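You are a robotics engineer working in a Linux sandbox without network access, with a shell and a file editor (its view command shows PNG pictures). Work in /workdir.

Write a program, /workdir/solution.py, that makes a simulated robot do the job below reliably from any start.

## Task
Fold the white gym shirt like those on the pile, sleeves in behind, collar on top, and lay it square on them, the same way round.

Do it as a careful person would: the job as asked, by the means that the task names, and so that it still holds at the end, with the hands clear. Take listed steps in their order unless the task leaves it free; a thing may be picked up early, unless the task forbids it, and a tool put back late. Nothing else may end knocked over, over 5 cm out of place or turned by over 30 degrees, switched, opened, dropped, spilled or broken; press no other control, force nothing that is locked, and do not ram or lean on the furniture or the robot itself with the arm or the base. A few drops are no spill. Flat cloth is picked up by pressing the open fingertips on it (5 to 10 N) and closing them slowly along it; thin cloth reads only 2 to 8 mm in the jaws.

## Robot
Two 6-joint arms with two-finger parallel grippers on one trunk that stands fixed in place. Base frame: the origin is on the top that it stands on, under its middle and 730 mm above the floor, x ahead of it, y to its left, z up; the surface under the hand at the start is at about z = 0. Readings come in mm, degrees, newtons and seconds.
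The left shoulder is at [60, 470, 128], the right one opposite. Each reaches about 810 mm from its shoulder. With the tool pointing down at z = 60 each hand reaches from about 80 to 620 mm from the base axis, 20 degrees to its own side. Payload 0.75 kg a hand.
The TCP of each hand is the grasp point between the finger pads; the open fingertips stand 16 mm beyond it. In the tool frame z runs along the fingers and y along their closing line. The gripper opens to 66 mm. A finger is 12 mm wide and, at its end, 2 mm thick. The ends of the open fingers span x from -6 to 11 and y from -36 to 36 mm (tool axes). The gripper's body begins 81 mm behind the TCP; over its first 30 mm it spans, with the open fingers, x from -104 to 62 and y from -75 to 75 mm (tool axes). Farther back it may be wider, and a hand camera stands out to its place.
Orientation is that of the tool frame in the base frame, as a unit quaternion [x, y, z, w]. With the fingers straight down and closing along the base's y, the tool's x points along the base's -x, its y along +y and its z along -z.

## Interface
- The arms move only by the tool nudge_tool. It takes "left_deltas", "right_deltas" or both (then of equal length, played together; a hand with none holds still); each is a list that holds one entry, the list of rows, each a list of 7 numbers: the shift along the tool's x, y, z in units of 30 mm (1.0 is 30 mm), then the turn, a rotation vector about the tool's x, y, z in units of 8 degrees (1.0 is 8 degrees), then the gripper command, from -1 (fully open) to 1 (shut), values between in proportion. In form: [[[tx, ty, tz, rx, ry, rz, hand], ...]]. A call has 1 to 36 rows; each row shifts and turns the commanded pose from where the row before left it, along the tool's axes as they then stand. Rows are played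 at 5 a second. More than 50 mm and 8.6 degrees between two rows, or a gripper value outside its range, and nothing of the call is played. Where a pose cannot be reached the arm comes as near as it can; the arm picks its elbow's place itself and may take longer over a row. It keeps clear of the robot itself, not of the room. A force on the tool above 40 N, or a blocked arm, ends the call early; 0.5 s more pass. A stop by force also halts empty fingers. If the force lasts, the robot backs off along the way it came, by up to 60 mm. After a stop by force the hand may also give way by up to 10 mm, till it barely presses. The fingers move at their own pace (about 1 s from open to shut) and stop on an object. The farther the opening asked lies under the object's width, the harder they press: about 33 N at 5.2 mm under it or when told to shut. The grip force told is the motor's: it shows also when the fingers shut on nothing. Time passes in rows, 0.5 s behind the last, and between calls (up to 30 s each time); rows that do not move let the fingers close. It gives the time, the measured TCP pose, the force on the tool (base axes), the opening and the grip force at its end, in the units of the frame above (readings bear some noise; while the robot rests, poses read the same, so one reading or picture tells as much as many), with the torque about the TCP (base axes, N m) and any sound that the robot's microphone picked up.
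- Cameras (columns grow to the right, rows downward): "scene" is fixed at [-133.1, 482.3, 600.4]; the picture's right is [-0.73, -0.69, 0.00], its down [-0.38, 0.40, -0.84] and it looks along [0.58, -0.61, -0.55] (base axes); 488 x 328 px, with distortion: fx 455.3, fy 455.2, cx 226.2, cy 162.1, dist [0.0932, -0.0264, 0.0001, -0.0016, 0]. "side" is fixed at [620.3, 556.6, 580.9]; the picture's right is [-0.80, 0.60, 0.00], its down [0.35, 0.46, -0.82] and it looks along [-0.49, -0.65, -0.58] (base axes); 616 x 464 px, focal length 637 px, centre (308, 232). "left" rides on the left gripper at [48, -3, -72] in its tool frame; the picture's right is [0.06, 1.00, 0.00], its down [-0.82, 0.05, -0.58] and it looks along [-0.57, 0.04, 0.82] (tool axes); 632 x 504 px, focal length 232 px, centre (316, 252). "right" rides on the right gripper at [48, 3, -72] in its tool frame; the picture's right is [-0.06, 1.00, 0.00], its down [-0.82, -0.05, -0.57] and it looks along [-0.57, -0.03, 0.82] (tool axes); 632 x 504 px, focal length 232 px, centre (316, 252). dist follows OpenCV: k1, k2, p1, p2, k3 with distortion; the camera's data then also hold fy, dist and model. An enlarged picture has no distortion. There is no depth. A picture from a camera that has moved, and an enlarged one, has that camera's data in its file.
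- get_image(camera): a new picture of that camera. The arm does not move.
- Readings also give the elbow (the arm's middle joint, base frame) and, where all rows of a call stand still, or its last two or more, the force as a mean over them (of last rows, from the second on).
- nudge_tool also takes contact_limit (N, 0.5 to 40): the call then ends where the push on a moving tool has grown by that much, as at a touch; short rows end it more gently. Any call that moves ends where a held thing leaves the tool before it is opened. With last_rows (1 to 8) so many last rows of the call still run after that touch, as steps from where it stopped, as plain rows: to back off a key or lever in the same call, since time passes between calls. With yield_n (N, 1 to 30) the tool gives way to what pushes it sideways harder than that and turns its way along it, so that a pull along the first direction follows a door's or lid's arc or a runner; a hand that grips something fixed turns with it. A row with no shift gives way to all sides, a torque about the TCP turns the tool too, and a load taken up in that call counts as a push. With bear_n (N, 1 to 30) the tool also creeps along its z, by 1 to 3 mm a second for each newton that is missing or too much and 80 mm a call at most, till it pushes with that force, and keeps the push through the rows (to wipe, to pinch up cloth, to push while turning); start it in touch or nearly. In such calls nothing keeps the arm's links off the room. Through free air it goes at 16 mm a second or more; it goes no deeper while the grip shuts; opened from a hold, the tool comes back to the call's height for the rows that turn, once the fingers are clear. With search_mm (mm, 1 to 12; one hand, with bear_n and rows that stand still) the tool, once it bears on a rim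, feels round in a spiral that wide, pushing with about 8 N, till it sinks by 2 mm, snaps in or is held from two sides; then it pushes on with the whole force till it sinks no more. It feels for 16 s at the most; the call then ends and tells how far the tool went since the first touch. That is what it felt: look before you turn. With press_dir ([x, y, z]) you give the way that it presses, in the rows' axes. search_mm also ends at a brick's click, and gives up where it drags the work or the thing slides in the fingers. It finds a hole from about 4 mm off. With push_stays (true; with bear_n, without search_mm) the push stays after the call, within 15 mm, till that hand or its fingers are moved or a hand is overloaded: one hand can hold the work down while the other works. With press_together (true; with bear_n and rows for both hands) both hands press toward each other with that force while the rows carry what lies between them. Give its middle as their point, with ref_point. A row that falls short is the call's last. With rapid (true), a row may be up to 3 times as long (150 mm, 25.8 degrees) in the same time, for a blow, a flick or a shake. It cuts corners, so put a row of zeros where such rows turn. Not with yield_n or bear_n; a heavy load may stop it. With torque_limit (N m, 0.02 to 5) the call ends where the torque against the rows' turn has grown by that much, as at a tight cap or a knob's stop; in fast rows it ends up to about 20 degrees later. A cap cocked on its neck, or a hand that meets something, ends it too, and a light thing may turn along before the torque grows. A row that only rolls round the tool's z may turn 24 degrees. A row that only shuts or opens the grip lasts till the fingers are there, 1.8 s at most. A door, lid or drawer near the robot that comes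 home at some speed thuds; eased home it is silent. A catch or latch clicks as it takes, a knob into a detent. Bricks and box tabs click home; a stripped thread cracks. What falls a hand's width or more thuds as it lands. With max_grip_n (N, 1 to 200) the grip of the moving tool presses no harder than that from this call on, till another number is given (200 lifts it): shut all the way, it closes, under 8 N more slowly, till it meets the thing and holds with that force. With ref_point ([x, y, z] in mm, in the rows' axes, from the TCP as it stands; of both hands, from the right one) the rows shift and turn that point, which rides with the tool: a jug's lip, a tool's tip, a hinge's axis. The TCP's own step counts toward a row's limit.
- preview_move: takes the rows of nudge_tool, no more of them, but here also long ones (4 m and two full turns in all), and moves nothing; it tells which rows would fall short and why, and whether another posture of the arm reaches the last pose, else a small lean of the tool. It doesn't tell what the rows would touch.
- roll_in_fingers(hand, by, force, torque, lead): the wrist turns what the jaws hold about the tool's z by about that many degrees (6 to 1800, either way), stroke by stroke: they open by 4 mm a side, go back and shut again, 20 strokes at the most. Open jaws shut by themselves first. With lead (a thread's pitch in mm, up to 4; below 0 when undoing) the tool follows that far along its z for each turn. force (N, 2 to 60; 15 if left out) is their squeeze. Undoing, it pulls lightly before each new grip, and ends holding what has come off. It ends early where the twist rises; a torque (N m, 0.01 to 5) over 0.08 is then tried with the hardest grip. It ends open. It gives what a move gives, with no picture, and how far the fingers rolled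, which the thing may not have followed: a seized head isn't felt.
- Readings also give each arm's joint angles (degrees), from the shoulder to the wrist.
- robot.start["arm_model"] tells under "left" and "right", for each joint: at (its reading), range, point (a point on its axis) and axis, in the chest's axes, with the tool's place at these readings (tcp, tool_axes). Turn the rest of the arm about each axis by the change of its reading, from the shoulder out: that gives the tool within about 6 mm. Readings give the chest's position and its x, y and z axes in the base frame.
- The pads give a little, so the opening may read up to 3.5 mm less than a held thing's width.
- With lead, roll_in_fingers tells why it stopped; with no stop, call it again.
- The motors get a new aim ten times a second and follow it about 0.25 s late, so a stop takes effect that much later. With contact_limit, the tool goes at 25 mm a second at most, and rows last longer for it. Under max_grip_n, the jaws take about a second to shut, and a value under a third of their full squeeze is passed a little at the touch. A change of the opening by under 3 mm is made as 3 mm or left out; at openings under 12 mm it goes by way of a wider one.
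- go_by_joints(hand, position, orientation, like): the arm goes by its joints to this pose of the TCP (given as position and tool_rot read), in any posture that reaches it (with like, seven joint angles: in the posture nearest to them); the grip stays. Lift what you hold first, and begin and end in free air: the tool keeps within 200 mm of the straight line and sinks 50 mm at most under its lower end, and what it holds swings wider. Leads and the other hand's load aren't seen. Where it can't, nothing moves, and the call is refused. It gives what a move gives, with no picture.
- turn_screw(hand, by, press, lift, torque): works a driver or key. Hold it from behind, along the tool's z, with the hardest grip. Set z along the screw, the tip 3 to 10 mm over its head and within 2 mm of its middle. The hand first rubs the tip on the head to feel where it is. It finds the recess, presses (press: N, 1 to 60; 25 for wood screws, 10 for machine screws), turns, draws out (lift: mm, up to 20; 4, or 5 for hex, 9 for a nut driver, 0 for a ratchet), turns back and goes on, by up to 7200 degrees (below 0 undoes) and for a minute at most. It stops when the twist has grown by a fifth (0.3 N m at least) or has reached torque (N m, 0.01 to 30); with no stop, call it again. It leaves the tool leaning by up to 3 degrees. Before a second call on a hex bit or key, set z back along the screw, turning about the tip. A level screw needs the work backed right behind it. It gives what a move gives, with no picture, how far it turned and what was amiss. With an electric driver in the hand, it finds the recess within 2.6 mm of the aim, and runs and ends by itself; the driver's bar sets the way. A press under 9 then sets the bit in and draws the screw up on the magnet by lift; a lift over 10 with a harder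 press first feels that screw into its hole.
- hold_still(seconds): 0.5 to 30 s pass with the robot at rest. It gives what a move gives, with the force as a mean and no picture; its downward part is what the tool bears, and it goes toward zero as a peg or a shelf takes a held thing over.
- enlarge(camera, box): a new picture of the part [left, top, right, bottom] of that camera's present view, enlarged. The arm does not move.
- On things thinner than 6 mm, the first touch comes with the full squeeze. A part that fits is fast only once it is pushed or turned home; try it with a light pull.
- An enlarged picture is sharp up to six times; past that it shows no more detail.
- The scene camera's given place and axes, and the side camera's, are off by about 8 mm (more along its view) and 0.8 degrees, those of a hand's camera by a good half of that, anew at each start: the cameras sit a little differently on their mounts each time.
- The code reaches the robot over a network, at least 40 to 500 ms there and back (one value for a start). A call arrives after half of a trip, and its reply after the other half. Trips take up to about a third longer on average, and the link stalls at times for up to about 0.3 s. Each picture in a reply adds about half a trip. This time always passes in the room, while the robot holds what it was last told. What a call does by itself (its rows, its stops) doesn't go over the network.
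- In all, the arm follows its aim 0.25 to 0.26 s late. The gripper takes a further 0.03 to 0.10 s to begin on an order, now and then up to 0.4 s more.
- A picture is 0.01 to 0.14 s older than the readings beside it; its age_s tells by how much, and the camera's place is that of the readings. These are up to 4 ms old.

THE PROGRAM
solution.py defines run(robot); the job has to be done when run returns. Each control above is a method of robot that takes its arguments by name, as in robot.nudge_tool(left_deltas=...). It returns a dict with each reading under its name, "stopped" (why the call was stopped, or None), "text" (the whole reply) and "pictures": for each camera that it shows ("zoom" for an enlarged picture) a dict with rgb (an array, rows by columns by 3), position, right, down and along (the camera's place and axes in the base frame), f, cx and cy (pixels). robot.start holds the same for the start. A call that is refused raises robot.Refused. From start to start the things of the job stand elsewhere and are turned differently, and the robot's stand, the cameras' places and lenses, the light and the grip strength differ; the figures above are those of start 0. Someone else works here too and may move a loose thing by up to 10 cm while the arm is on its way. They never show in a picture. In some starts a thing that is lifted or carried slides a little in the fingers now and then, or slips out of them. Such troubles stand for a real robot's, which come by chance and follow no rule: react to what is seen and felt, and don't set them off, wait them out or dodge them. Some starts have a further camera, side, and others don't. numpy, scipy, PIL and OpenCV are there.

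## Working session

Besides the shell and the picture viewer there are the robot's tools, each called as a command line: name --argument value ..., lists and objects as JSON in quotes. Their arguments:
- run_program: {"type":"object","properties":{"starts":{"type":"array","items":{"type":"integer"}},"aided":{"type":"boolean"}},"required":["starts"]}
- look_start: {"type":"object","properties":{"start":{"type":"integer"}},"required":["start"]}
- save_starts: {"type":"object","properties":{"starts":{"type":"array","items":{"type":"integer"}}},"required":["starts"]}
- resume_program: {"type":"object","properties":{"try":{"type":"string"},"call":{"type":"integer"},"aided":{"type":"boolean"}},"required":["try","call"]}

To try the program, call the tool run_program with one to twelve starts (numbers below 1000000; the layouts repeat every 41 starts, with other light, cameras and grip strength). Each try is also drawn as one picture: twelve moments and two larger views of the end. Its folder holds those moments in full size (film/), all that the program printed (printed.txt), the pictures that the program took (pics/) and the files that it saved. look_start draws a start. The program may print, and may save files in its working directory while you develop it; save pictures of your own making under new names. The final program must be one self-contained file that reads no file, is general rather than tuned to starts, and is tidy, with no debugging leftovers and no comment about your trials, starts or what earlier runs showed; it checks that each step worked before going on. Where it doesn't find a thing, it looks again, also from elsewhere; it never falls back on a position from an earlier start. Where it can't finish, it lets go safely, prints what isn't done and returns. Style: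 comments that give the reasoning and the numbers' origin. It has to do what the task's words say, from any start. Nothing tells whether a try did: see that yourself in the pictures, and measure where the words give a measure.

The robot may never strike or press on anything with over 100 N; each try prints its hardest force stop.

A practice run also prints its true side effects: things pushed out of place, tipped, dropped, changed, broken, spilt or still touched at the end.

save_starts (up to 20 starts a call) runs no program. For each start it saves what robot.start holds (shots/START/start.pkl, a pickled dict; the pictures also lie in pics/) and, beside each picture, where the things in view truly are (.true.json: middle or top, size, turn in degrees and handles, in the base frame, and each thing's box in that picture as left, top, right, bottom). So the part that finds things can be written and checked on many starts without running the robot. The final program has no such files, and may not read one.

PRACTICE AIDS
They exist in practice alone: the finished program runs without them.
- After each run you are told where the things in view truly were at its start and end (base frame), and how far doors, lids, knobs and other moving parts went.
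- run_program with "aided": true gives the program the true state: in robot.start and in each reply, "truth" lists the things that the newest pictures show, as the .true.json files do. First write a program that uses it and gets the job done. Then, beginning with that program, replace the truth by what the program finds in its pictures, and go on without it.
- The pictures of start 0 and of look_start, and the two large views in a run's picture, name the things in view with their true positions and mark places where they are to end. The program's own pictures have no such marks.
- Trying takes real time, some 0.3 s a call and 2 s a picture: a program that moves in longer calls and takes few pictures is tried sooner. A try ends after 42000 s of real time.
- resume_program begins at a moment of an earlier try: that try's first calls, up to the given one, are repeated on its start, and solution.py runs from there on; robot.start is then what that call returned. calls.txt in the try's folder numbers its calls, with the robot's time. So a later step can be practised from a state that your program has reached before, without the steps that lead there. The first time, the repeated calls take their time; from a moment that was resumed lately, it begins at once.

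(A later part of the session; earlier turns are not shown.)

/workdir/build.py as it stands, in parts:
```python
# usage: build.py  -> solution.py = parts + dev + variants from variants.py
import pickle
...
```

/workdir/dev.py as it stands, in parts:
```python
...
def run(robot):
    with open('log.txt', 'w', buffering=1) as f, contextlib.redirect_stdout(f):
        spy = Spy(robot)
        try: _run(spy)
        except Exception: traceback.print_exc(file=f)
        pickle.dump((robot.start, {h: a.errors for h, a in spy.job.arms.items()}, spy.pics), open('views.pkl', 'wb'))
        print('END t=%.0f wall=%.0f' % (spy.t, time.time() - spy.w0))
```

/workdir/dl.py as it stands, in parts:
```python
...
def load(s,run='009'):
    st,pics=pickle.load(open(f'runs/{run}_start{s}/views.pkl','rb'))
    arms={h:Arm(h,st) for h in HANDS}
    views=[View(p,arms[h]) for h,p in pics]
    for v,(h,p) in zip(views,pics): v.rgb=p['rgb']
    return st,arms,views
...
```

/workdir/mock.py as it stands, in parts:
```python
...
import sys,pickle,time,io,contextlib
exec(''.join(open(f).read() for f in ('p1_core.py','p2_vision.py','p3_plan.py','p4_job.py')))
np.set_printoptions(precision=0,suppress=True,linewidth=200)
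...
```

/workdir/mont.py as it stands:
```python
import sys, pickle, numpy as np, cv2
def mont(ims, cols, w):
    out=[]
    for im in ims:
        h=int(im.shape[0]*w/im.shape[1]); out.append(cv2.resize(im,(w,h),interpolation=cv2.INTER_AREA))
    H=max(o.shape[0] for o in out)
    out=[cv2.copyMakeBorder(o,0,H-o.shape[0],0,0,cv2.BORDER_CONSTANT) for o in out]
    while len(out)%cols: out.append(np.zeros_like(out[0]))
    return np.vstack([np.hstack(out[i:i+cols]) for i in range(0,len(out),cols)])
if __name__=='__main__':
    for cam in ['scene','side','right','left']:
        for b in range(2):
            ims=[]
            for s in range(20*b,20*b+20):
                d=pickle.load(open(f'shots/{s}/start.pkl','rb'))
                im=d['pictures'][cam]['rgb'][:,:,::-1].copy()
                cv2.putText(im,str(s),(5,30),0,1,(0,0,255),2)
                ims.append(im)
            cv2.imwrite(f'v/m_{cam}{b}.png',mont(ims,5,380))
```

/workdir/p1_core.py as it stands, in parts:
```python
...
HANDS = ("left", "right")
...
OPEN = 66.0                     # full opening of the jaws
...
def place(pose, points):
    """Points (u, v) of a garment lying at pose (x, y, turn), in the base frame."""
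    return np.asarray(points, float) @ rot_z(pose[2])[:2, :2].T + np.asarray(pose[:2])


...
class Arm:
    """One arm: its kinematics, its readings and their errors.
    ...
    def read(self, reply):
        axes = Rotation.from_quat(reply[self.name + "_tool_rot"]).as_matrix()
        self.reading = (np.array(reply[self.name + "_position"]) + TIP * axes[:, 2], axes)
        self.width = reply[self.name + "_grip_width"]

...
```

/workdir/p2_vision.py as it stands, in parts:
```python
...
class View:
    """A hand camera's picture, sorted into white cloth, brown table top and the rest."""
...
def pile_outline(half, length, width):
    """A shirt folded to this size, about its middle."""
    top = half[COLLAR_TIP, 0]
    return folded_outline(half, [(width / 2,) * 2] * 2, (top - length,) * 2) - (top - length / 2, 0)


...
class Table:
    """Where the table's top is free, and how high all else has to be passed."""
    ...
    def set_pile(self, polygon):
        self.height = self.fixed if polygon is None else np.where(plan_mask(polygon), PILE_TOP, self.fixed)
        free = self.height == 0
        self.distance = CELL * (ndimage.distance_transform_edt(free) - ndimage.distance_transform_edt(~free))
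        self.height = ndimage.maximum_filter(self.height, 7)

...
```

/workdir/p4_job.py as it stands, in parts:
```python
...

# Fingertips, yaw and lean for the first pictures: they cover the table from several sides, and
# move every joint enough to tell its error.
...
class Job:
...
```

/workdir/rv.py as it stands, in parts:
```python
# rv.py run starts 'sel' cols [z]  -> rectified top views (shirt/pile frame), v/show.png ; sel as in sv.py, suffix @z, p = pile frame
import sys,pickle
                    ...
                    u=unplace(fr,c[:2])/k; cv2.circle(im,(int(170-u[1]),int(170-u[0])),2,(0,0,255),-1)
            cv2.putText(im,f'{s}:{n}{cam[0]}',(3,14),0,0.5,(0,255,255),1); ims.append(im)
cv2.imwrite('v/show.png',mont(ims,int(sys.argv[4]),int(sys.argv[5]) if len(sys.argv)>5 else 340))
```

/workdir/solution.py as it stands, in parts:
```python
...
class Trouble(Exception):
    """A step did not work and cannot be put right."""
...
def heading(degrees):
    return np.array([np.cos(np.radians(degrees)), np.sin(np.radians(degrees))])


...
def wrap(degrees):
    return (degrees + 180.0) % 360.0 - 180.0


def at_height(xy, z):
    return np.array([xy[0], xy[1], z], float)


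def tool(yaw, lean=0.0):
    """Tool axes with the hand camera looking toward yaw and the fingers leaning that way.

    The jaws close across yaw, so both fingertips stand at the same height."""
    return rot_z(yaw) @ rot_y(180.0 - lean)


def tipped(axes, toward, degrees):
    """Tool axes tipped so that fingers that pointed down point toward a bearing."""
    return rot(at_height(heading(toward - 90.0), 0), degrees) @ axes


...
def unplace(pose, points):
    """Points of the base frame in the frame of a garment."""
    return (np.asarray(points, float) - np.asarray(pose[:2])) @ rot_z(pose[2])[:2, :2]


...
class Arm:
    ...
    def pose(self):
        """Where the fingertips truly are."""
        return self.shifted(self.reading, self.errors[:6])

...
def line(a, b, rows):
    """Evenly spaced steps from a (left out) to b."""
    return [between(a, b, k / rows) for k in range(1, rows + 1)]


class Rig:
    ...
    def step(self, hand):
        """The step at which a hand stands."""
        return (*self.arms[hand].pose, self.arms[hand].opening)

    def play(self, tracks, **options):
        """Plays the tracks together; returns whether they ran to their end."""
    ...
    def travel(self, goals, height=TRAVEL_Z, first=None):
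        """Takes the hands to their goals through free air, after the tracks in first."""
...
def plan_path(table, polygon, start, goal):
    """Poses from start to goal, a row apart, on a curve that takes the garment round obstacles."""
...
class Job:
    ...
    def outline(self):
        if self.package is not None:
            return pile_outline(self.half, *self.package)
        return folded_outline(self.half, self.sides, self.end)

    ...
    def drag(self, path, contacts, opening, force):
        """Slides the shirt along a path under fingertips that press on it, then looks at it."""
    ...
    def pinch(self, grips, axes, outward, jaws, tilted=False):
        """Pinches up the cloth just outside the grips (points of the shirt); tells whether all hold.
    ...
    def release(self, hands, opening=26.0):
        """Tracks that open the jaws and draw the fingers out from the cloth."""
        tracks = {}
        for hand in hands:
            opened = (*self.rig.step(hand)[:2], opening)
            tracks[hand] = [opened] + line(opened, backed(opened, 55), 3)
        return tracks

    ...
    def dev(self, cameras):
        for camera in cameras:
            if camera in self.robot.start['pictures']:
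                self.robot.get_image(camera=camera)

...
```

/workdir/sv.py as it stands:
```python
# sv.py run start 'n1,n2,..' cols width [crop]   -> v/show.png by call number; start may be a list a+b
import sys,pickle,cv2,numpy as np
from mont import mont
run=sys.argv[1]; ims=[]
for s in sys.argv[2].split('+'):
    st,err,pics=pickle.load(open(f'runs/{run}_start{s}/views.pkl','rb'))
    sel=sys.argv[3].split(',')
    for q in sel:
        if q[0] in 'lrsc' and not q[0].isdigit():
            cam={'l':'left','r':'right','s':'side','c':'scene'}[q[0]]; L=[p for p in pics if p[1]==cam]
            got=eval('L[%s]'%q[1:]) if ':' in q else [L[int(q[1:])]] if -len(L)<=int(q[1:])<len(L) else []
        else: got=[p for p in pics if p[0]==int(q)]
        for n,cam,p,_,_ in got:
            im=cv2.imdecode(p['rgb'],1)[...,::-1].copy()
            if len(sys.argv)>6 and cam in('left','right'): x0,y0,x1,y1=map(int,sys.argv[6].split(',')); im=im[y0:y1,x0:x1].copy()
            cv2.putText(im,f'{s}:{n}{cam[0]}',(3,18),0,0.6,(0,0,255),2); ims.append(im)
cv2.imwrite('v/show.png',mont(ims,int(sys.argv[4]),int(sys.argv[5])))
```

```bash
cd /workdir && python3 - <<'E'
import pickle
for s in (29,6,0):
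    st,err,pics=pickle.load(open(f'runs/014_start{s}/views.pkl','rb'))
    print(pics[-1][4]); print([p for p in pics if p[0] in (73,88)][0][4])
print(st.keys())
E
cat > rb.py <<'E'
# rb.py RUN START PICNO script.py  -> solution.py that resumes with the job's state at that picture and runs test(job) from script
import sys,pickle,zlib,base64
parts=('p1_core.py','p2_vision.py','p3_plan.py','p4_job.py')
src=''.join(open(f).read() for f in parts); exec(src)
st,err,pics=pickle.load(open(f'runs/{sys.argv[1]}_start{sys.argv[2]}/views.pkl','rb'))
arms={h:Arm(h,st) for h in HANDS}
for h in HANDS: arms[h].errors=err[h]
views=[View(dict(p[2],rgb=cv2.imdecode(p[2]['rgb'],1)),arms[p[1]]) for p in pics[:12]]
table=Table(views,[a.shoulder for a in arms.values()])
J=[p for p in pics if p[0]>=int(sys.argv[3])][0][3]; print({k:v for k,v in J.items() if k!='half'})
st={k:v for k,v in st.items() if k not in('truth','text')}; st['pictures']={k:{a:(b.tolist() if hasattr(b,'tolist') else b) for a,b in p.items() if a!='rgb'} for k,p in st['pictures'].items()}
blob=base64.b64encode(zlib.compress(pickle.dumps((st,err,J,table.fixed,table.top)))).decode()
src+=f'''
import pickle,zlib,base64
STATE=pickle.loads(zlib.decompress(base64.b64decode({blob!r})))
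{open(sys.argv[4]).read()}
def run(robot):
    st,err,J,fixed,top=STATE
    for p in st['pictures'].values():
        for k in ('position','right','down','along'): p[k]=np.array(p[k])
    robot.start=st; job=Job(robot); robot.job=job
    r=robot.hold_still(seconds=0.5)
    for h,a in job.arms.items(): a.errors=err[h]; a.read(r); a.opening=0.0 if a.width<12 else min(round(a.width),OPEN)
    for k,v in J.items(): setattr(job,k,v)
    job.radius=12.0; job.table=Table.__new__(Table); job.table.fixed=fixed; job.table.top=top
    job.table.set_pile(place(job.pile,pile_outline(job.half,*job.size)))
    try: test(job)
    except Trouble as t: print('Not done:',t)
'''+open('dev.py').read().replace("pickle.dump((robot.start,","pickle.dump((spy.start,")
open('solution.py','w').write(src)
E
```

```text
[{'name': 'white gym shirt', 'centre': [400.0, -405.0, 53.0], 'corners': [[465.0, -278.0, 42.0], [271.0, -352.0, 48.0], [349.0, -532.0, 55.0], [544.0, -449.0, 50.0]], 'top_z': 76.0, 'own_corners': [[444.0, -324.0, 51.0], [479.0, -408.0, 55.0], [467.0, -408.0, 50.0], [444.0, -427.0, 65.0]], 'lies_open': 0.3, 'neck': [511.0, -366.0, 43.0]}]
[{'name': 'white gym shirt', 'centre': [476.0, -18.0, 13.0], 'corners': [[383.0, 81.0, 21.0], [368.0, -103.0, 18.0], [583.0, -119.0, 15.0], [594.0, 60.0, 10.0]], 'top_z': 38.0, 'own_corners': [[554.0, 25.0, 9.0], [548.0, -52.0, 16.0], [536.0, -47.0, 9.0], [503.0, -57.0, 24.0]], 'lies_open': 0.3, 'neck': [592.0, -37.0, 2.0]}]
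[{'name': 'white gym shirt', 'centre': [386.0, -410.0, 51.0], 'corners': [[482.0, -292.0, 19.0], [274.0, -344.0, 35.0], [320.0, -519.0, 54.0], [486.0, -496.0, 73.0]], 'top_z': 82.0, 'own_corners': [[485.0, -330.0, 46.0], [479.0, -421.0, 55.0], [409.0, -369.0, 50.0], [415.0, -441.0, 56.0]], 'lies_open': 0.27, 'neck': [478.0, -399.0, 64.0]}]
[{'name': 'white gym shirt', 'centre': [259.0, 4.0, 12.0], 'corners': [[163.0, 107.0, 6.0], [143.0, -74.0, 6.0], [344.0, -98.0, 7.0], [361.0, 90.0, 23.0]], 'top_z': 41.0, 'own_corners': [[156.0, 53.0, 6.0], [145.0, -37.0, 14.0], [239.0, 51.0, 15.0], [238.0, -38.0, 10.0]], 'lies_open': 0.28, 'neck': [146.0, 17.0, 2.0]}]
[{'name': 'white gym shirt', 'centre': [326.0, -343.0, 53.0], 'corners': [[431.0, -255.0, 36.0], [236.0, -249.0, 47.0], [225.0, -426.0, 56.0], [418.0, -439.0, 44.0]], 'top_z': 82.0, 'own_corners': [[418.0, -306.0, 33.0], [404.0, -391.0, 45.0], [384.0, -353.0, 47.0], [359.0, -391.0, 63.0]], 'lies_open': 0.26, 'neck': [416.0, -345.0, 22.0]}]
[{'name': 'white gym shirt', 'centre': [473.0, -15.0, 13.0], 'corners': [[377.0, 84.0, 10.0], [373.0, -102.0, 25.0], [576.0, -100.0, 14.0], [586.0, 72.0, 14.0]], 'top_z': 40.0, 'own_corners': [[559.0, 22.0, 11.0], [548.0, -65.0, 12.0], [530.0, -29.0, 5.0], [505.0, -61.0, 26.0]], 'lies_open': 0.28, 'neck': [580.0, -12.0, 2.0]}]
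dict_keys(['stopped', 'text', 't', 'left_position', 'left_tool_rot', 'left_ft_force', 'left_moment', 'left_grip_width', 'left_finger_force', 'left_joint angles', 'left_elbow', 'right_position', 'right_tool_rot', 'right_ft_force', 'right_moment', 'right_grip_width', 'right_finger_force', 'right_joint angles', 'right_elbow', 'chest position', 'chest axes', 'truth', 'pictures', 'arm_model'])
```

```bash
cd /workdir && cat > tl.py <<'E'
def report(job, tag=''):
    T = job.robot.truth or []
    for t in T:
        if 'neck' in t:
            print('R', tag, 'shirt c', unplace(job.pile, t['centre'][:2]).round(), t['centre'][2], 'corners', [[*unplace(job.pile, c[:2]).round().astype(int).tolist(), int(c[2])] for c in t['corners']], 'top', t['top_z'], 'neck', unplace(job.pile, t['neck'][:2]).round(), t['neck'][2], file=sys.__stdout__ if 0 else None)
        elif 'folded' in t['name']:
            print('R', tag, 'pile', t['centre'][2], unplace(job.pile, t['centre'][:2]).round(), 'turn %.1f' % wrap(t['yaw'] + 90 - job.pile[2]))

def side_lay(job, tilt=25, pin=34, out=12, alpha=40, short=15, endu=17, skim=60, proll=25, gap=35, check=True, slide=True):
    self = job; arm = self.arms['right']
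    if slide:
        goal = np.array([*place(self.pile, (0, self.size[1] / 2 + gap + self.package[1] / 2)), self.pile[2]])
        path = plan_path(self.table, self.outline(), self.pose, goal)
        self.rig.travel({"left": (np.array([300., 330, 220]), tool(-80, 30), OPEN)})
        self.drag(path, {"right": np.zeros(2)}, 40, 3.0)
    report(job, 'before')
    half = self.package[1] / 2
    def held(turn, tilt): return tipped(tool(turn), turn + 90, tilt)
    grip = np.array([0, pin - half])
    if not self.pinch({"right": grip}, {"right": held(self.pose[2], tilt)}, self.pose[2] - 90, (pin + out) / np.cos(np.radians(tilt)), True):
        raise Trouble("the cloth cannot be pinched")
    v0 = unplace(self.pile, arm.pose[0][:2])[1]
    def over(v, z, tilt=tilt): return at_height(place(self.pile, (0, v)), z), held(self.pile[2], tilt), 0.0
    edge, L = self.size[1] / 2, 2 * half - endu
    def on(d, a, t=tilt): return over(edge - d * np.cos(np.radians(a)), 52 + d * np.sin(np.radians(a)), t)
    spy = (np.array([*(self.pile[:2] + (0, 440)), 170]), tool(-90, 50), OPEN)
    self.rig.play({"right": line(self.rig.step("right"), over(v0, 85), 4)})
    self.dev(['right'])
    a, b = over(edge - 30, 110), on(L - short, alpha)
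    self.rig.play({"right": line(self.rig.step("right"), a, 4) + line(a, b, 5), "left": line(self.rig.step("left"), spy, 9)})
    self.dev(['left', 'right']); report(job, 'top')
    c = over(endu - half, skim, proll)
    self.rig.play({"right": [on(L - short, x, proll + (tilt - proll) * x / alpha) for x in np.linspace(alpha, 6, 6)[1:]]})
    self.rig.play({"right": line(self.rig.step("right"), c, 2)})
    self.dev(['left', 'right']); report(job, 'down')
    above = (at_height(self.pile[:2] - 60 * heading(self.pile[2] + 60), 230), tool(self.pile[2] + 60), OPEN)
    self.rig.travel({"right": above}, first=self.release(["right"], 30.0), height=150)
    self.dev(['left', 'right']); report(job, 'end')
E
cat > t_a.py <<'E'
def test(job):
    side_lay(job, alpha=40)
E
cat tl.py t_a.py > t_.py && python3 rb.py 014 29 75 t_.py && python3 -c "import ast;ast.parse(open('solution.py').read())" && ls -la solution.py
```

```text
{'pose': array([485.00223031, -17.46463669,  -4.21148713]), 'sides': [array([89.50361842, 87.23132833]), array([107.81008259,  96.215359  ])], 'end': array([10.48768071, 11.43730779]), 'pile': array([ 399.13565069, -395.91859151,   26.84732339]), 'size': array([221.62933789, 185.58046831]), 'package': array([226.39566228, 198.35313762])}
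-rw-r--r-- 1 agent agent 72912 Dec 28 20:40 solution.py
```

resume_program --try "014_start29" --call 75 --aided true

```text
start 29: the program ran to its end; ended at 156 s after 28 calls; force stops 0; side effects: none; picture: runs/015_start29/film.png
truly, at the start (base frame, mm): white gym shirt middle [339.0, 84.0, 2.0], its own corners (two of the hem, then the upper outer ends) [[87.0, -49.0, 2.0], [132.0, 281.0, 2.0], [487.0, 319.0, 3.0], [419.0, -181.0, 3.0]], the middle of its top edge [540.0, 57.0, 2.0], 100% lying open; peg basket middle [362.0, 520.0, 35.0], turned -90.0 degrees; folded gym shirt middle [401.0, -396.0, 31.0], turned -62.0 degrees; folded gym shirt middle [413.0, -401.0, 10.0], turned -65.0 degrees
truly, at the end (base frame, mm): white gym shirt middle [402.0, -414.0, 57.0], its own corners (two of the hem, then the upper outer ends) [[448.0, -343.0, 51.0], [471.0, -418.0, 56.0], [464.0, -418.0, 51.0], [444.0, -431.0, 66.0]], the middle of its top edge [497.0, -398.0, 43.0], 27% lying open; folded gym shirt middle [401.0, -396.0, 31.0], turned -62.0 degrees; folded gym shirt middle [413.0, -401.0, 10.0], turned -65.0 degrees
```

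```bash
cd /workdir; cut -c1-220 runs/015_start29/log.txt | grep -v "l tip"; cat > lv.py <<'E'
# lv.py RUN_startS [first] -> all pictures of a resumed try
import sys,pickle,cv2,numpy as np
from mont import mont
st,err,pics=pickle.load(open(f'runs/{sys.argv[1]}/views.pkl','rb'))
sel=eval('pics[%s]'%sys.argv[2]) if len(sys.argv)>2 else pics
ims=[]
for n,cam,p,_,_ in sel:
    im=cv2.imdecode(p['rgb'],1).copy()
    if cam=='left': im=im[20:300,141:491][::-1,::-1].copy()
    im=cv2.resize(im,(500,400)); cv2.putText(im,f'{n}{cam[0]}',(3,18),0,0.6,(255,0,0),2); ims.append(im)
c=int(sys.argv[3]) if len(sys.argv)>3 else 4
while len(ims)%c: ims.append(ims[0]*0)
im=np.vstack([np.hstack(ims[k:k+c]) for k in range(0,len(ims),c)])
cv2.imwrite('v/show.png',cv2.resize(im,None,fx=.8,fy=.8,interpolation=cv2.INTER_AREA)[...,::-1])
E
python3 lv.py 015_start29 1:
```

```text
  #1 hold_still rows=0 {'seconds': 0.5} t=116.9 (+116.9) wall=3
  #2 nudge_tool rows=7 {} t=119.1 (+2.2) wall=9
  #3 nudge_tool rows=8 {} t=121.5 (+2.4) wall=14
      r tip [475.9 -27.5  71.7] err [ 2.2 -0.3 17.3] rot [ 1.  -0.7 -0.2] F [1.3 1.3 2.7] w 40.0
  #4 nudge_tool rows=3 {} t=122.8 (+1.3) wall=26
      r tip [480.8 -23.8  17.7] err [-1.7 -4.1 -3.8] rot [-0.4 -0.  -0.3] F [-4.1 -5.4  0.3] w 40.0
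  #5 nudge_tool rows=5 {'bear_n': 3.0} t=124.5 (+1.7) wall=77
      r tip [483.7 -20.3   9.1] err [ 2.9  3.6 -8.6] rot [ 0.3 -0.2  0.2] F [-6.7 -7.8  4.3] w 40.0
  #6 nudge_tool rows=14 {'bear_n': 3.0} t=128.1 (+3.6) wall=193
      r tip [ 303.2 -188.5    7.2] err [ 6.5  5.  -1.8] rot [ 0.1 -0.4  0.5] F [5.6 6.5 5.8] w 40.0
  #7 nudge_tool rows=9 {} t=130.6 (+2.5) wall=230
      r tip [ 209.4 -294.4  248.6] err [-0.1  0.8 -1.4] rot [-0.3  0.   0.3] F [2.1 3.3 3. ] w 66.0
  #8 pic right [[347, -111, 9], [376, -183, 15], [364, -183, 11], [340, -208, 20]] [408.0, -151.0, 2.0] 38.0
measure [ 296.6 -193.4   26.8] [226.4 198.4] -> [ 304.9 -180.5   22.3  225.7  196.7] borne 0.96
R before shirt c [  5. 233.] 13.0 corners [[121, 312, 11], [-83, 336, 20], [-101, 146, 18], [114, 135, 14]] top 38.0 neck [119. 215.] 2.0
R before pile 31.0 [ 2. -1.] turn 1.2
R before pile 10.0 [ 10. -11.] turn -1.8
  #9 nudge_tool rows=7 {} t=133.3 (+2.7) wall=237
      r tip [ 347.  -290.4   75.8] err [-1.5 -3.7  6.1] rot [ 0.2 -0.2 -0.4] F [ 2.1 -0.5  3.1] w 51.2
  #10 pic right [[347, -111, 9], [376, -183, 15], [364, -183, 11], [340, -208, 20]] [408.0, -151.0, 2.0] 38.0
   hover right [ 0.9 -1.1] 0.85
  #11 nudge_tool rows=3 {} t=135.0 (+1.7) wall=243
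      r tip [ 341.7 -266.    22.6] err [1.1 0.3 2.9] rot [ 0.4 -0.3 -0.5] F [0.  1.  7.3] w 50.4
  #12 nudge_tool rows=5 {'bear_n': 7.0} t=136.7 (+1.7) wall=252
      r tip [ 341.3 -264.8   18.6] err [-0.4  1.3 -4. ] rot [-0.1 -0.   0.1] F [0.7 1.2 6.6] w 50.4
  #13 nudge_tool rows=5 {'bear_n': 7.0} t=138.4 (+1.7) wall=265
      r tip [ 341.1 -263.6   16.4] err [-0.2  1.2 -2.2] rot [ 0.  -0.1 -0. ] F [1.4 0.4 7.4] w 50.4
  #14 nudge_tool rows=5 {'bear_n': 7.0} t=140.2 (+1.8) wall=276
      r tip [ 341.2 -263.    14.2] err [ 0.1  0.6 -2.2] rot [ 0. -0. -0.] F [ 1.3 -0.2  8. ] w 50.4
  #15 pic right [[347, -111, 9], [376, -183, 15], [364, -183, 11], [340, -208, 20]] [408.0, -151.0, 2.0] 38.0
  #16 nudge_tool rows=6 {'bear_n': 7.0} t=142.4 (+2.2) wall=322
      r tip [ 334.6 -241.3    3.9] err [2.1 0.4 0.4] rot [ 0.4 -0.1 -0.1] F [ 2.5 -2.  11.1] w 5.6
PINCH 0 50.755384272274625 {'right': 5.6}
  #17 nudge_tool rows=4 {} t=143.9 (+1.5) wall=363
      r tip [ 316.7 -248.7   65.5] err [ -6.8  -1.9 -19.6] rot [-1.5  2.7 -0. ] F [-0.8  0.2 -5. ] w 5.6
  #18 pic right [[348, -134, 9], [365, -205, 27], [355, -205, 20], [328, -221, 44]] [401.0, -185.0, 4.0] 93.0
  #19 nudge_tool rows=9 {} t=146.8 (+2.9) wall=439
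      r tip [ 410.8 -422.6  170. ] err [-3.6  3.1 12. ] rot [ 1.5 -1.4  0.2] F [-7.   1.1 -3.5] w 5.6
  #20 pic left
  #21 pic right [[446, -340, 57], [462, -392, 120], [451, -393, 114], [424, -390, 141]] [490.0, -392.0, 83.0] 197.0
R top shirt c [-4.  5.] 103.0 corners [[106, 56, 43], [-99, 87, 56], [-67, -87, 136], [74, -93, 148]] top 197.0 neck [ 83. -38.] 83.0
R top pile 31.0 [ 2. -1.] turn 1.2
R top pile 10.0 [ 10. -11.] turn -1.8
  #22 nudge_tool rows=5 {} t=149.3 (+2.5) wall=522
      r tip [ 436.  -459.7   74.9] err [ 4.8 -0.4  5.8] rot [-0.5 -0.6  0.1] F [ 1.3 -0.2  1.4] w 5.6
  #23 nudge_tool rows=2 {} t=150.4 (+1.1) wall=559
      r tip [ 436.5 -468.9   58.9] err [ 0.6 -0.4 -1.1] rot [-0.2 -0.   0.1] F [ 2.3 -0.2  3.1] w 5.6
  #24 pic left
  #25 pic right [[448, -343, 51], [471, -418, 56], [464, -418, 51], [444, -431, 65]] [497.0, -398.0, 43.0] 86.0
R down shirt c [ -5. -18.] 57.0 corners [[106, 59, 43], [-96, 85, 54], [-83, -114, 47], [94, -118, 56]] top 86.0 neck [ 86. -46.] 43.0
R down pile 31.0 [ 2. -1.] turn 1.2
R down pile 10.0 [ 10. -11.] turn -1.8
  #26 nudge_tool rows=15 {} t=155.1 (+4.7) wall=640
      r tip [ 397.7 -458.7  219. ] err [  2.   -2.9 -11. ] rot [ 0.5  1.7 -0.7] F [ 6.8 -0.4  3.4] w 66.0
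  #27 pic left
  #28 pic right [[448, -343, 51], [471, -418, 56], [464, -418, 51], [444, -431, 66]] [497.0, -398.0, 43.0] 89.0
R end shirt c [ -6. -17.] 57.0 corners [[106, 59, 43], [-96, 85, 53], [-84, -113, 46], [94, -117, 56]] top 89.0 neck [ 86. -46.] 43.0
R end pile 31.0 [ 2. -1.] turn 1.2
R end pile 10.0 [ 10. -11.] turn -1.8
END t=155 wall=644
```

View /workdir/v/show.png

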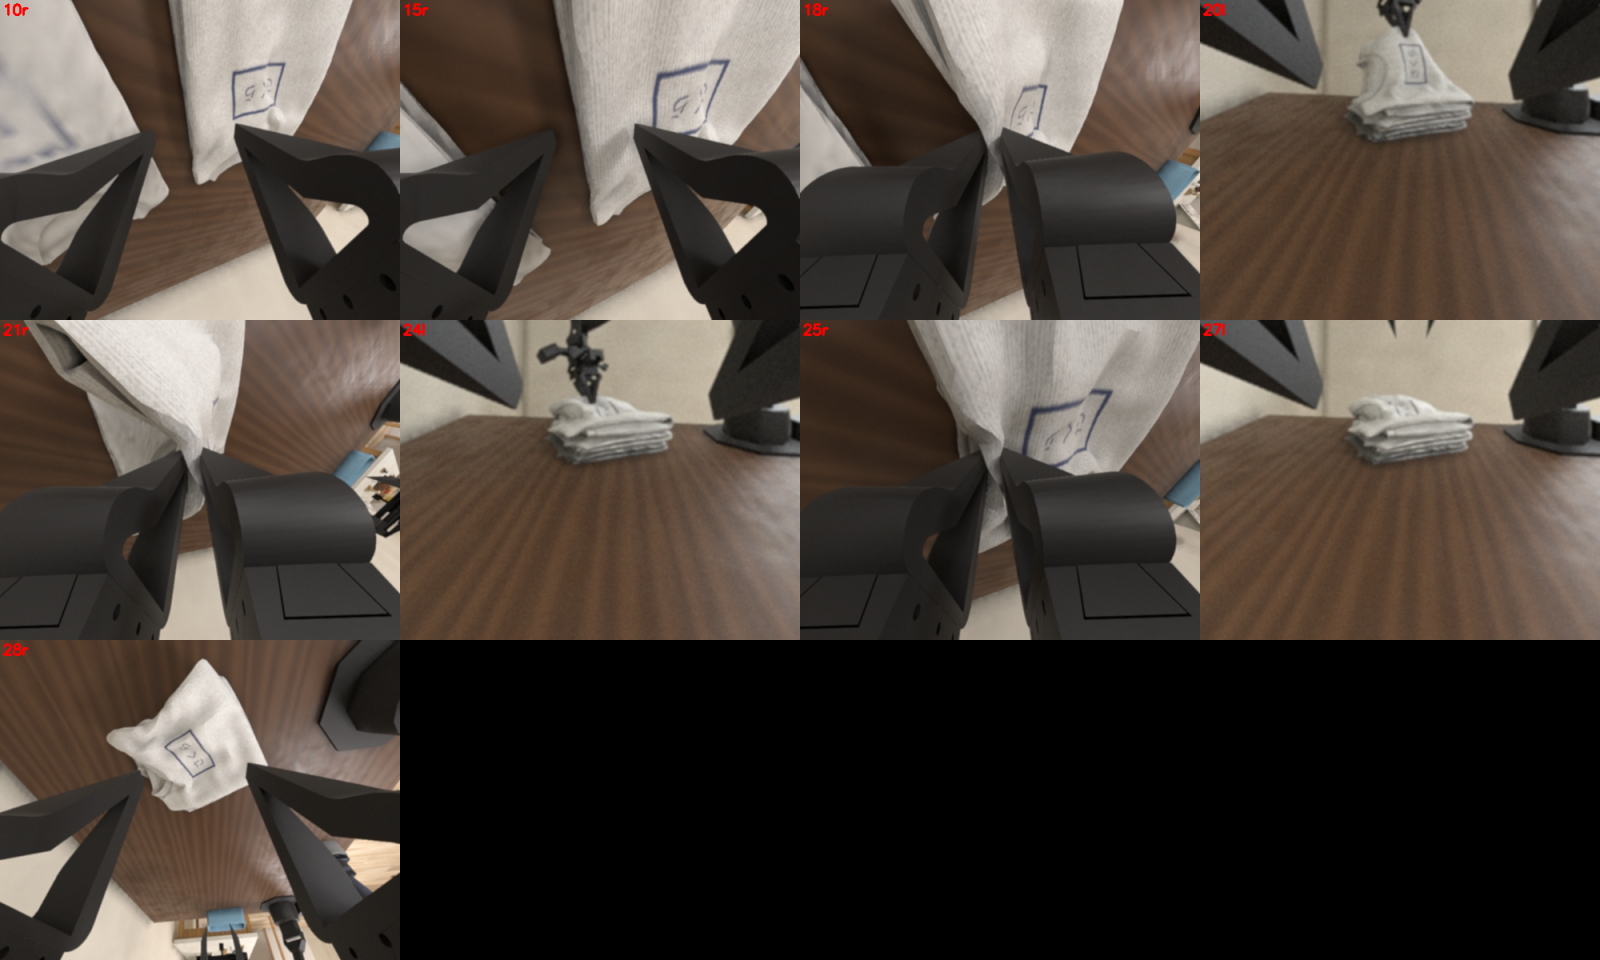

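```bash
cd /workdir && sed -n 86,95p runs/015_start29/calls.txt; python3 - <<'E'
s=open('rb.py').read()
s=s.replace("views=[View(","ex=pickle.load(open(f'runs/{sys.argv[5]}/views.pkl','rb'))[2] if len(sys.argv)>5 else pics\nviews=[View(").replace("J=[p for p in pics if","J=[p for p in ex if")
open('rb.py','w').write(s)
E
cat >> tl.py <<'E'

def carry(job, path, tilt=25, release=30.0, rows=None):
    """path: list of segments, each a list of (v, z, tilt[, u]) with v in the pile's frame"""
    self = job; arm = self.arms['right']
    def over(v, z, tilt=tilt, u=0, yaw=0): return at_height(place(self.pile, (u, v)), z), tipped(tool(self.pile[2] + yaw), self.pile[2] + yaw + 90, tilt), 0.0
    spy = (np.array([*(self.pile[:2] + (0, 440)), 170]), tool(-90, 50), OPEN)
    for k, seg in enumerate(path):
        steps = [self.rig.step('right')]
        for p in seg:
            steps += line(steps[-1], over(*p), max(1, int(np.ceil(np.linalg.norm(over(*p)[0] - steps[-1][0]) / (rows or 28)))))
        self.rig.play({'right': steps[1:], **({'left': line(self.rig.step('left'), spy, len(steps) - 1)} if k == 0 else {})})
        self.dev(['left', 'right']); report(job, 'seg%d' % k)
    above = (at_height(self.pile[:2] - 60 * heading(self.pile[2] + 60), 230), tool(self.pile[2] + 60), OPEN)
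    self.rig.travel({"right": above}, first=self.release(["right"], release), height=150)
    self.dev(['left', 'right']); report(job, 'end')
E
cat > t_a.py <<'E'
def test(job):
    carry(job, [[(165, 60), (120, 105), (60, 112), (-12, 108)], [(-40, 64), (-60, 58)], [(-84, 57)]])
E
cat tl.py t_a.py > t_.py && python3 rb.py 014 29 15 t_.py 015_start29
```

```text
86 135.0 s nudge_tool
87 136.7 s nudge_tool
88 138.4 s nudge_tool
89 140.2 s nudge_tool
90 140.3 s get_image
91 142.4 s nudge_tool
92 143.9 s nudge_tool
93 144.1 s get_image
94 146.8 s nudge_tool
95 147.0 s get_image
{'pose': array([ 304.93815214, -180.4806027 ,   22.26863143]), 'sides': [array([89.50361842, 87.23132833]), array([107.81008259,  96.215359  ])], 'end': array([10.48768071, 11.43730779]), 'pile': array([ 399.13565069, -395.91859151,   26.84732339]), 'size': array([221.62933789, 185.58046831]), 'package': array([225.71560491, 196.73264836])}
```

resume_program --try "015_start29" --call 91 --aided true

```text
start 29: the program ran to its end; ended at 157 s after 13 calls; force stops 0; side effects: none; picture: runs/016_start29/film.png
truly, at the start (base frame, mm): white gym shirt middle [339.0, 84.0, 2.0], its own corners (two of the hem, then the upper outer ends) [[87.0, -49.0, 2.0], [132.0, 281.0, 2.0], [487.0, 319.0, 3.0], [419.0, -181.0, 3.0]], the middle of its top edge [540.0, 57.0, 2.0], 100% lying open; peg basket middle [362.0, 520.0, 35.0], turned -90.0 degrees; folded gym shirt middle [401.0, -396.0, 31.0], turned -62.0 degrees; folded gym shirt middle [413.0, -401.0, 10.0], turned -65.0 degrees
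truly, at the end (base frame, mm): white gym shirt middle [398.0, -403.0, 53.0], its own corners (two of the hem, then the upper outer ends) [[438.0, -323.0, 52.0], [473.0, -402.0, 56.0], [461.0, -400.0, 51.0], [442.0, -426.0, 63.0]], the middle of its top edge [507.0, -360.0, 43.0], 30% lying open; folded gym shirt middle [420.0, -425.0, 31.0], turned -60.0 degrees; folded gym shirt middle [413.0, -401.0, 10.0], turned -65.0 degrees
```

```bash
cd /workdir; d=$(ls runs | tail -1); cut -c1-200 runs/$d/log.txt | grep -E "^R|r tip|END|rror|stop" | grep -v "pile 10"; python3 lv.py $d
```

```text
      r tip [ 398.2 -402.3  100.2] err [-6.4  4.3 -7.9] rot [-0.4  1.4  0.1] F [-6.3  1.3 -1.7] w 5.6
R seg0 shirt c [-9. 57.] 57.0 corners [[102, 130, 16], [-105, 144, 16], [-81, -41, 63], [85, -43, 66]] top 127.0 neck [101.  40.] 43.0
R seg0 pile 31.0 [ 2. -1.] turn 1.2
      r tip [ 426.2 -449.1   59. ] err [-0.   0.4  1. ] rot [0.1 0.4 0.3] F [-6.5  1.4 -0.3] w 5.6
R seg1 shirt c [-5. 16.] 51.0 corners [[101, 103, 43], [-101, 111, 42], [-86, -80, 54], [104, -81, 48]] top 86.0 neck [110.   8.] 43.0
R seg1 pile 31.0 [  5. -23.] turn 3.2
      r tip [ 437.4 -471.1   56.6] err [ 0.4 -0.2 -0.4] rot [ 0.2 -0.1 -0.3] F [-7.1  2.2 -1.2] w 5.6
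R seg2 shirt c [-4. -7.] 54.0 corners [[105, 78, 54], [-96, 93, 48], [-89, -102, 54], [109, -105, 50]] top 84.0 neck [112. -18.] 43.0
R seg2 pile 31.0 [  5. -35.] turn 3.2
      r tip [ 399.6 -457.5  223.5] err [ 3.9 -1.6 -6.5] rot [-0.2  0.9 -0.1] F [6.4 0.2 3.3] w 66.0
R end shirt c [-4. -6.] 53.0 corners [[106, 80, 48], [-100, 92, 51], [-89, -102, 54], [109, -105, 50]] top 81.0 neck [112. -17.] 43.0
R end pile 31.0 [  5. -35.] turn 3.2
END t=156 wall=328
```

View /workdir/v/show.png

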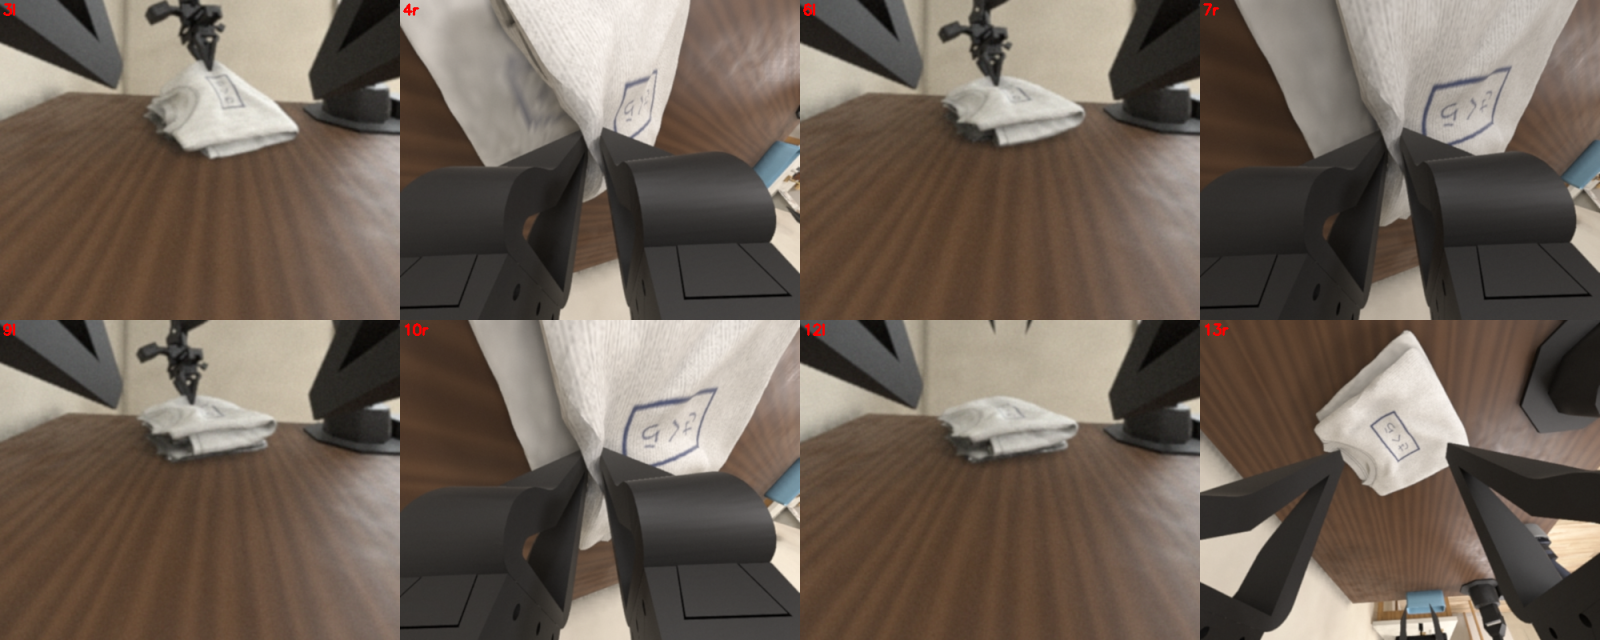

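```bash
cd /workdir; ls runs | tail -3; cat t_a.py; python3 rv.py 016 29 'r-1@62p' 1 450; cp v/show.png v/a.png; python3 rv.py 015 29 'r-1@62p' 1 450; cp v/show.png v/b.png; python3 rv.py 014 29 '100@62p' 1 450; python3 -c "
import cv2,numpy as np
cv2.imwrite('v/show.png',np.hstack([cv2.imread('v/'+f+'.png') for f in ('show','b','a')]))"
```

```text
014_start9
015_start29
016_start29
def test(job):
    carry(job, [[(165, 60), (120, 105), (60, 112), (-12, 108)], [(-40, 64), (-60, 58)], [(-84, 57)]])
```

View /workdir/v/show.png

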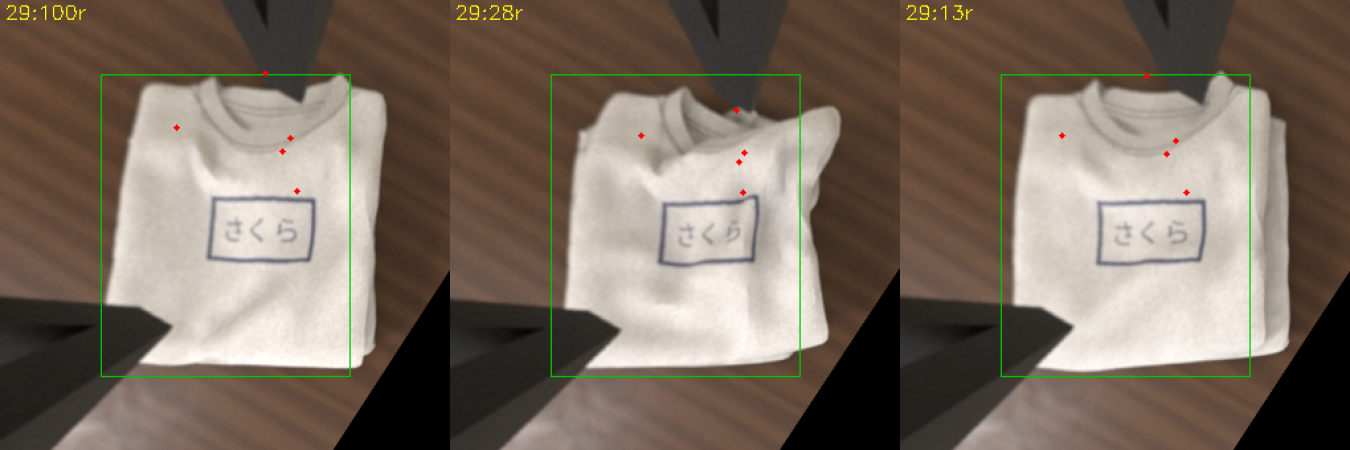

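```bash
cd /workdir && cat > t_a.py <<'E'
def test(job):
    carry(job, [[(165, 60), (120, 105), (50, 108), (0, 98)], [(-30, 90)], [(-55, 86)], [(-80, 84)], [(-88, 64)]])
E
cat tl.py t_a.py > t_.py && python3 rb.py 014 29 15 t_.py 015_start29 >/dev/null
cat > tr.sh <<'E'
#!/bin/sh
d=$(ls runs | tail -1); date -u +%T; cut -c1-200 runs/$d/log.txt | grep -E "^R|r tip|END|rror|stop|PINCH|Not done|^C" | grep -v "pile 10" | sed -e 's/ err .* w / w /' -e 's/  */ /g'; python3 lv.py $d "$@"
E
chmod +x tr.sh
```

```text
(no output)
```

resume_program --try "015_start29" --call 91 --aided true

```text
start 29: the program ran to its end; ended at 159 s after 19 calls; force stops 0; side effects: none; picture: runs/017_start29/film.png
truly, at the start (base frame, mm): white gym shirt middle [339.0, 84.0, 2.0], its own corners (two of the hem, then the upper outer ends) [[87.0, -49.0, 2.0], [132.0, 281.0, 2.0], [487.0, 319.0, 3.0], [419.0, -181.0, 3.0]], the middle of its top edge [540.0, 57.0, 2.0], 100% lying open; peg basket middle [362.0, 520.0, 35.0], turned -90.0 degrees; folded gym shirt middle [401.0, -396.0, 31.0], turned -62.0 degrees; folded gym shirt middle [413.0, -401.0, 10.0], turned -65.0 degrees
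truly, at the end (base frame, mm): white gym shirt middle [404.0, -410.0, 56.0], its own corners (two of the hem, then the upper outer ends) [[447.0, -330.0, 51.0], [480.0, -409.0, 57.0], [468.0, -408.0, 52.0], [447.0, -431.0, 65.0]], the middle of its top edge [513.0, -372.0, 43.0], 30% lying open; folded gym shirt middle [412.0, -415.0, 31.0], turned -62.0 degrees; folded gym shirt middle [413.0, -401.0, 10.0], turned -65.0 degrees
```

```bash
cd /workdir && ./tr.sh
```

```text
21:44:05
 r tip [ 392.2 -391.2 91.2] w 5.6
R seg0 shirt c [-9. 71.] 50.0 corners [[102, 142, 11], [-104, 160, 18], [-83, -23, 55], [86, -29, 59]] top 118.0 neck [105. 54.] 43.0
R seg0 pile 31.0 [ 2. -1.] turn 1.2
 r tip [ 413.1 -423.4 89.2] w 5.6
R seg1 shirt c [-6. 38.] 55.0 corners [[104, 119, 26], [-101, 126, 20], [-82, -58, 55], [92, -62, 56]] top 116.0 neck [105. 24.] 43.0
R seg1 pile 31.0 [ 2. -10.] turn 2.2
 r tip [ 424.7 -445.3 85.7] w 5.6
R seg2 shirt c [-4. 17.] 58.0 corners [[108, 99, 39], [-97, 115, 40], [-86, -78, 54], [94, -86, 54]] top 113.0 neck [107. 2.] 43.0
R seg2 pile 31.0 [ 3. -23.] turn 1.2
 r tip [ 435.4 -467.1 85. ] w 5.6
R seg3 shirt c [-3. -8.] 61.0 corners [[111, 71, 52], [-92, 96, 55], [-87, -102, 55], [92, -115, 53]] top 112.0 neck [109. -28.] 43.0
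R seg3 pile 31.0 [ 3. -23.] turn 1.2
 r tip [ 441.9 -475.6 69.2] w 5.6
R seg4 shirt c [ -2. -15.] 57.0 corners [[111, 68, 52], [-93, 87, 59], [-92, -107, 49], [97, -119, 45]] top 96.0 neck [112. -30.] 43.0
R seg4 pile 31.0 [ 3. -23.] turn 1.2
 r tip [ 398. -458. 219.5] w 66.0
R end shirt c [ -2. -15.] 56.0 corners [[111, 69, 52], [-93, 89, 58], [-93, -106, 45], [98, -118, 45]] top 86.0 neck [112. -30.] 43.0
R end pile 31.0 [ 3. -23.] turn 1.2
END t=158 wall=358
```

View /workdir/v/show.png

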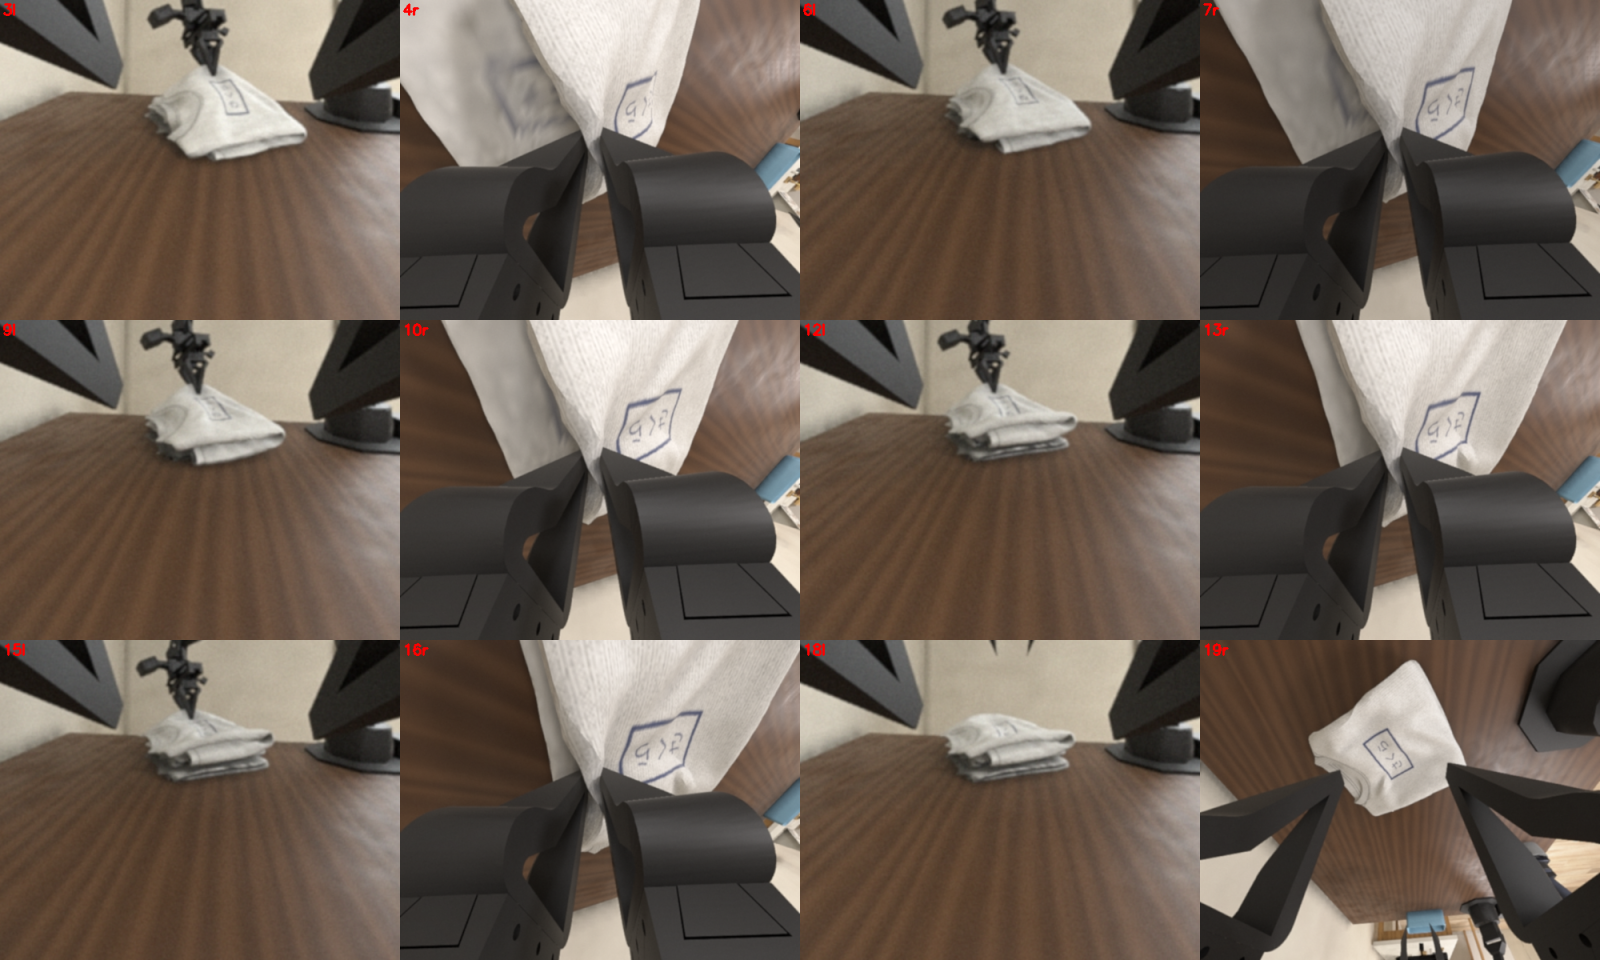

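```bash
cd /workdir && python3 - <<'E'
s=open('tl.py').read()
s=s.replace("def carry(job, path, tilt=25, release=30.0, rows=None):","def carry(job, path, tilt=25, release=30.0, rows=None, pat=0):")
s=s.replace("""report(job, 'seg%d' % k)
""","""report(job, 'seg%d' % k)
    if pat:
        self.rig.play({'right': [self.rig.step('right')] * 4}, bear_n=pat)
        self.dev(['left', 'right']); report(job, 'pat')
""")
open('tl.py','w').write(s)
E
cat > t_a.py <<'E'
def test(job):
    carry(job, [[(165, 60), (120, 105), (50, 108), (10, 112), (-25, 122)], [(-48, 120, 30)], [(-68, 76, 42), (-86, 60, 45)]], pat=2.5)
E
cat tl.py t_a.py > t_.py && python3 rb.py 014 29 15 t_.py 015_start29 >/dev/null
```

```text
(no output)
```

resume_program --try "015_start29" --call 91 --aided true

```text
start 29: the program ran to its end; ended at 159 s after 16 calls; force stops 0; side effects: none; picture: runs/018_start29/film.png
truly, at the start (base frame, mm): white gym shirt middle [339.0, 84.0, 2.0], its own corners (two of the hem, then the upper outer ends) [[87.0, -49.0, 2.0], [132.0, 281.0, 2.0], [487.0, 319.0, 3.0], [419.0, -181.0, 3.0]], the middle of its top edge [540.0, 57.0, 2.0], 100% lying open; peg basket middle [362.0, 520.0, 35.0], turned -90.0 degrees; folded gym shirt middle [401.0, -396.0, 31.0], turned -62.0 degrees; folded gym shirt middle [413.0, -401.0, 10.0], turned -65.0 degrees
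truly, at the end (base frame, mm): white gym shirt middle [399.0, -403.0, 57.0], its own corners (two of the hem, then the upper outer ends) [[438.0, -323.0, 51.0], [472.0, -400.0, 59.0], [461.0, -401.0, 53.0], [442.0, -424.0, 65.0]], the middle of its top edge [502.0, -369.0, 43.0], 29% lying open; folded gym shirt middle [403.0, -399.0, 31.0], turned -61.0 degrees; folded gym shirt middle [413.0, -401.0, 10.0], turned -65.0 degrees
```

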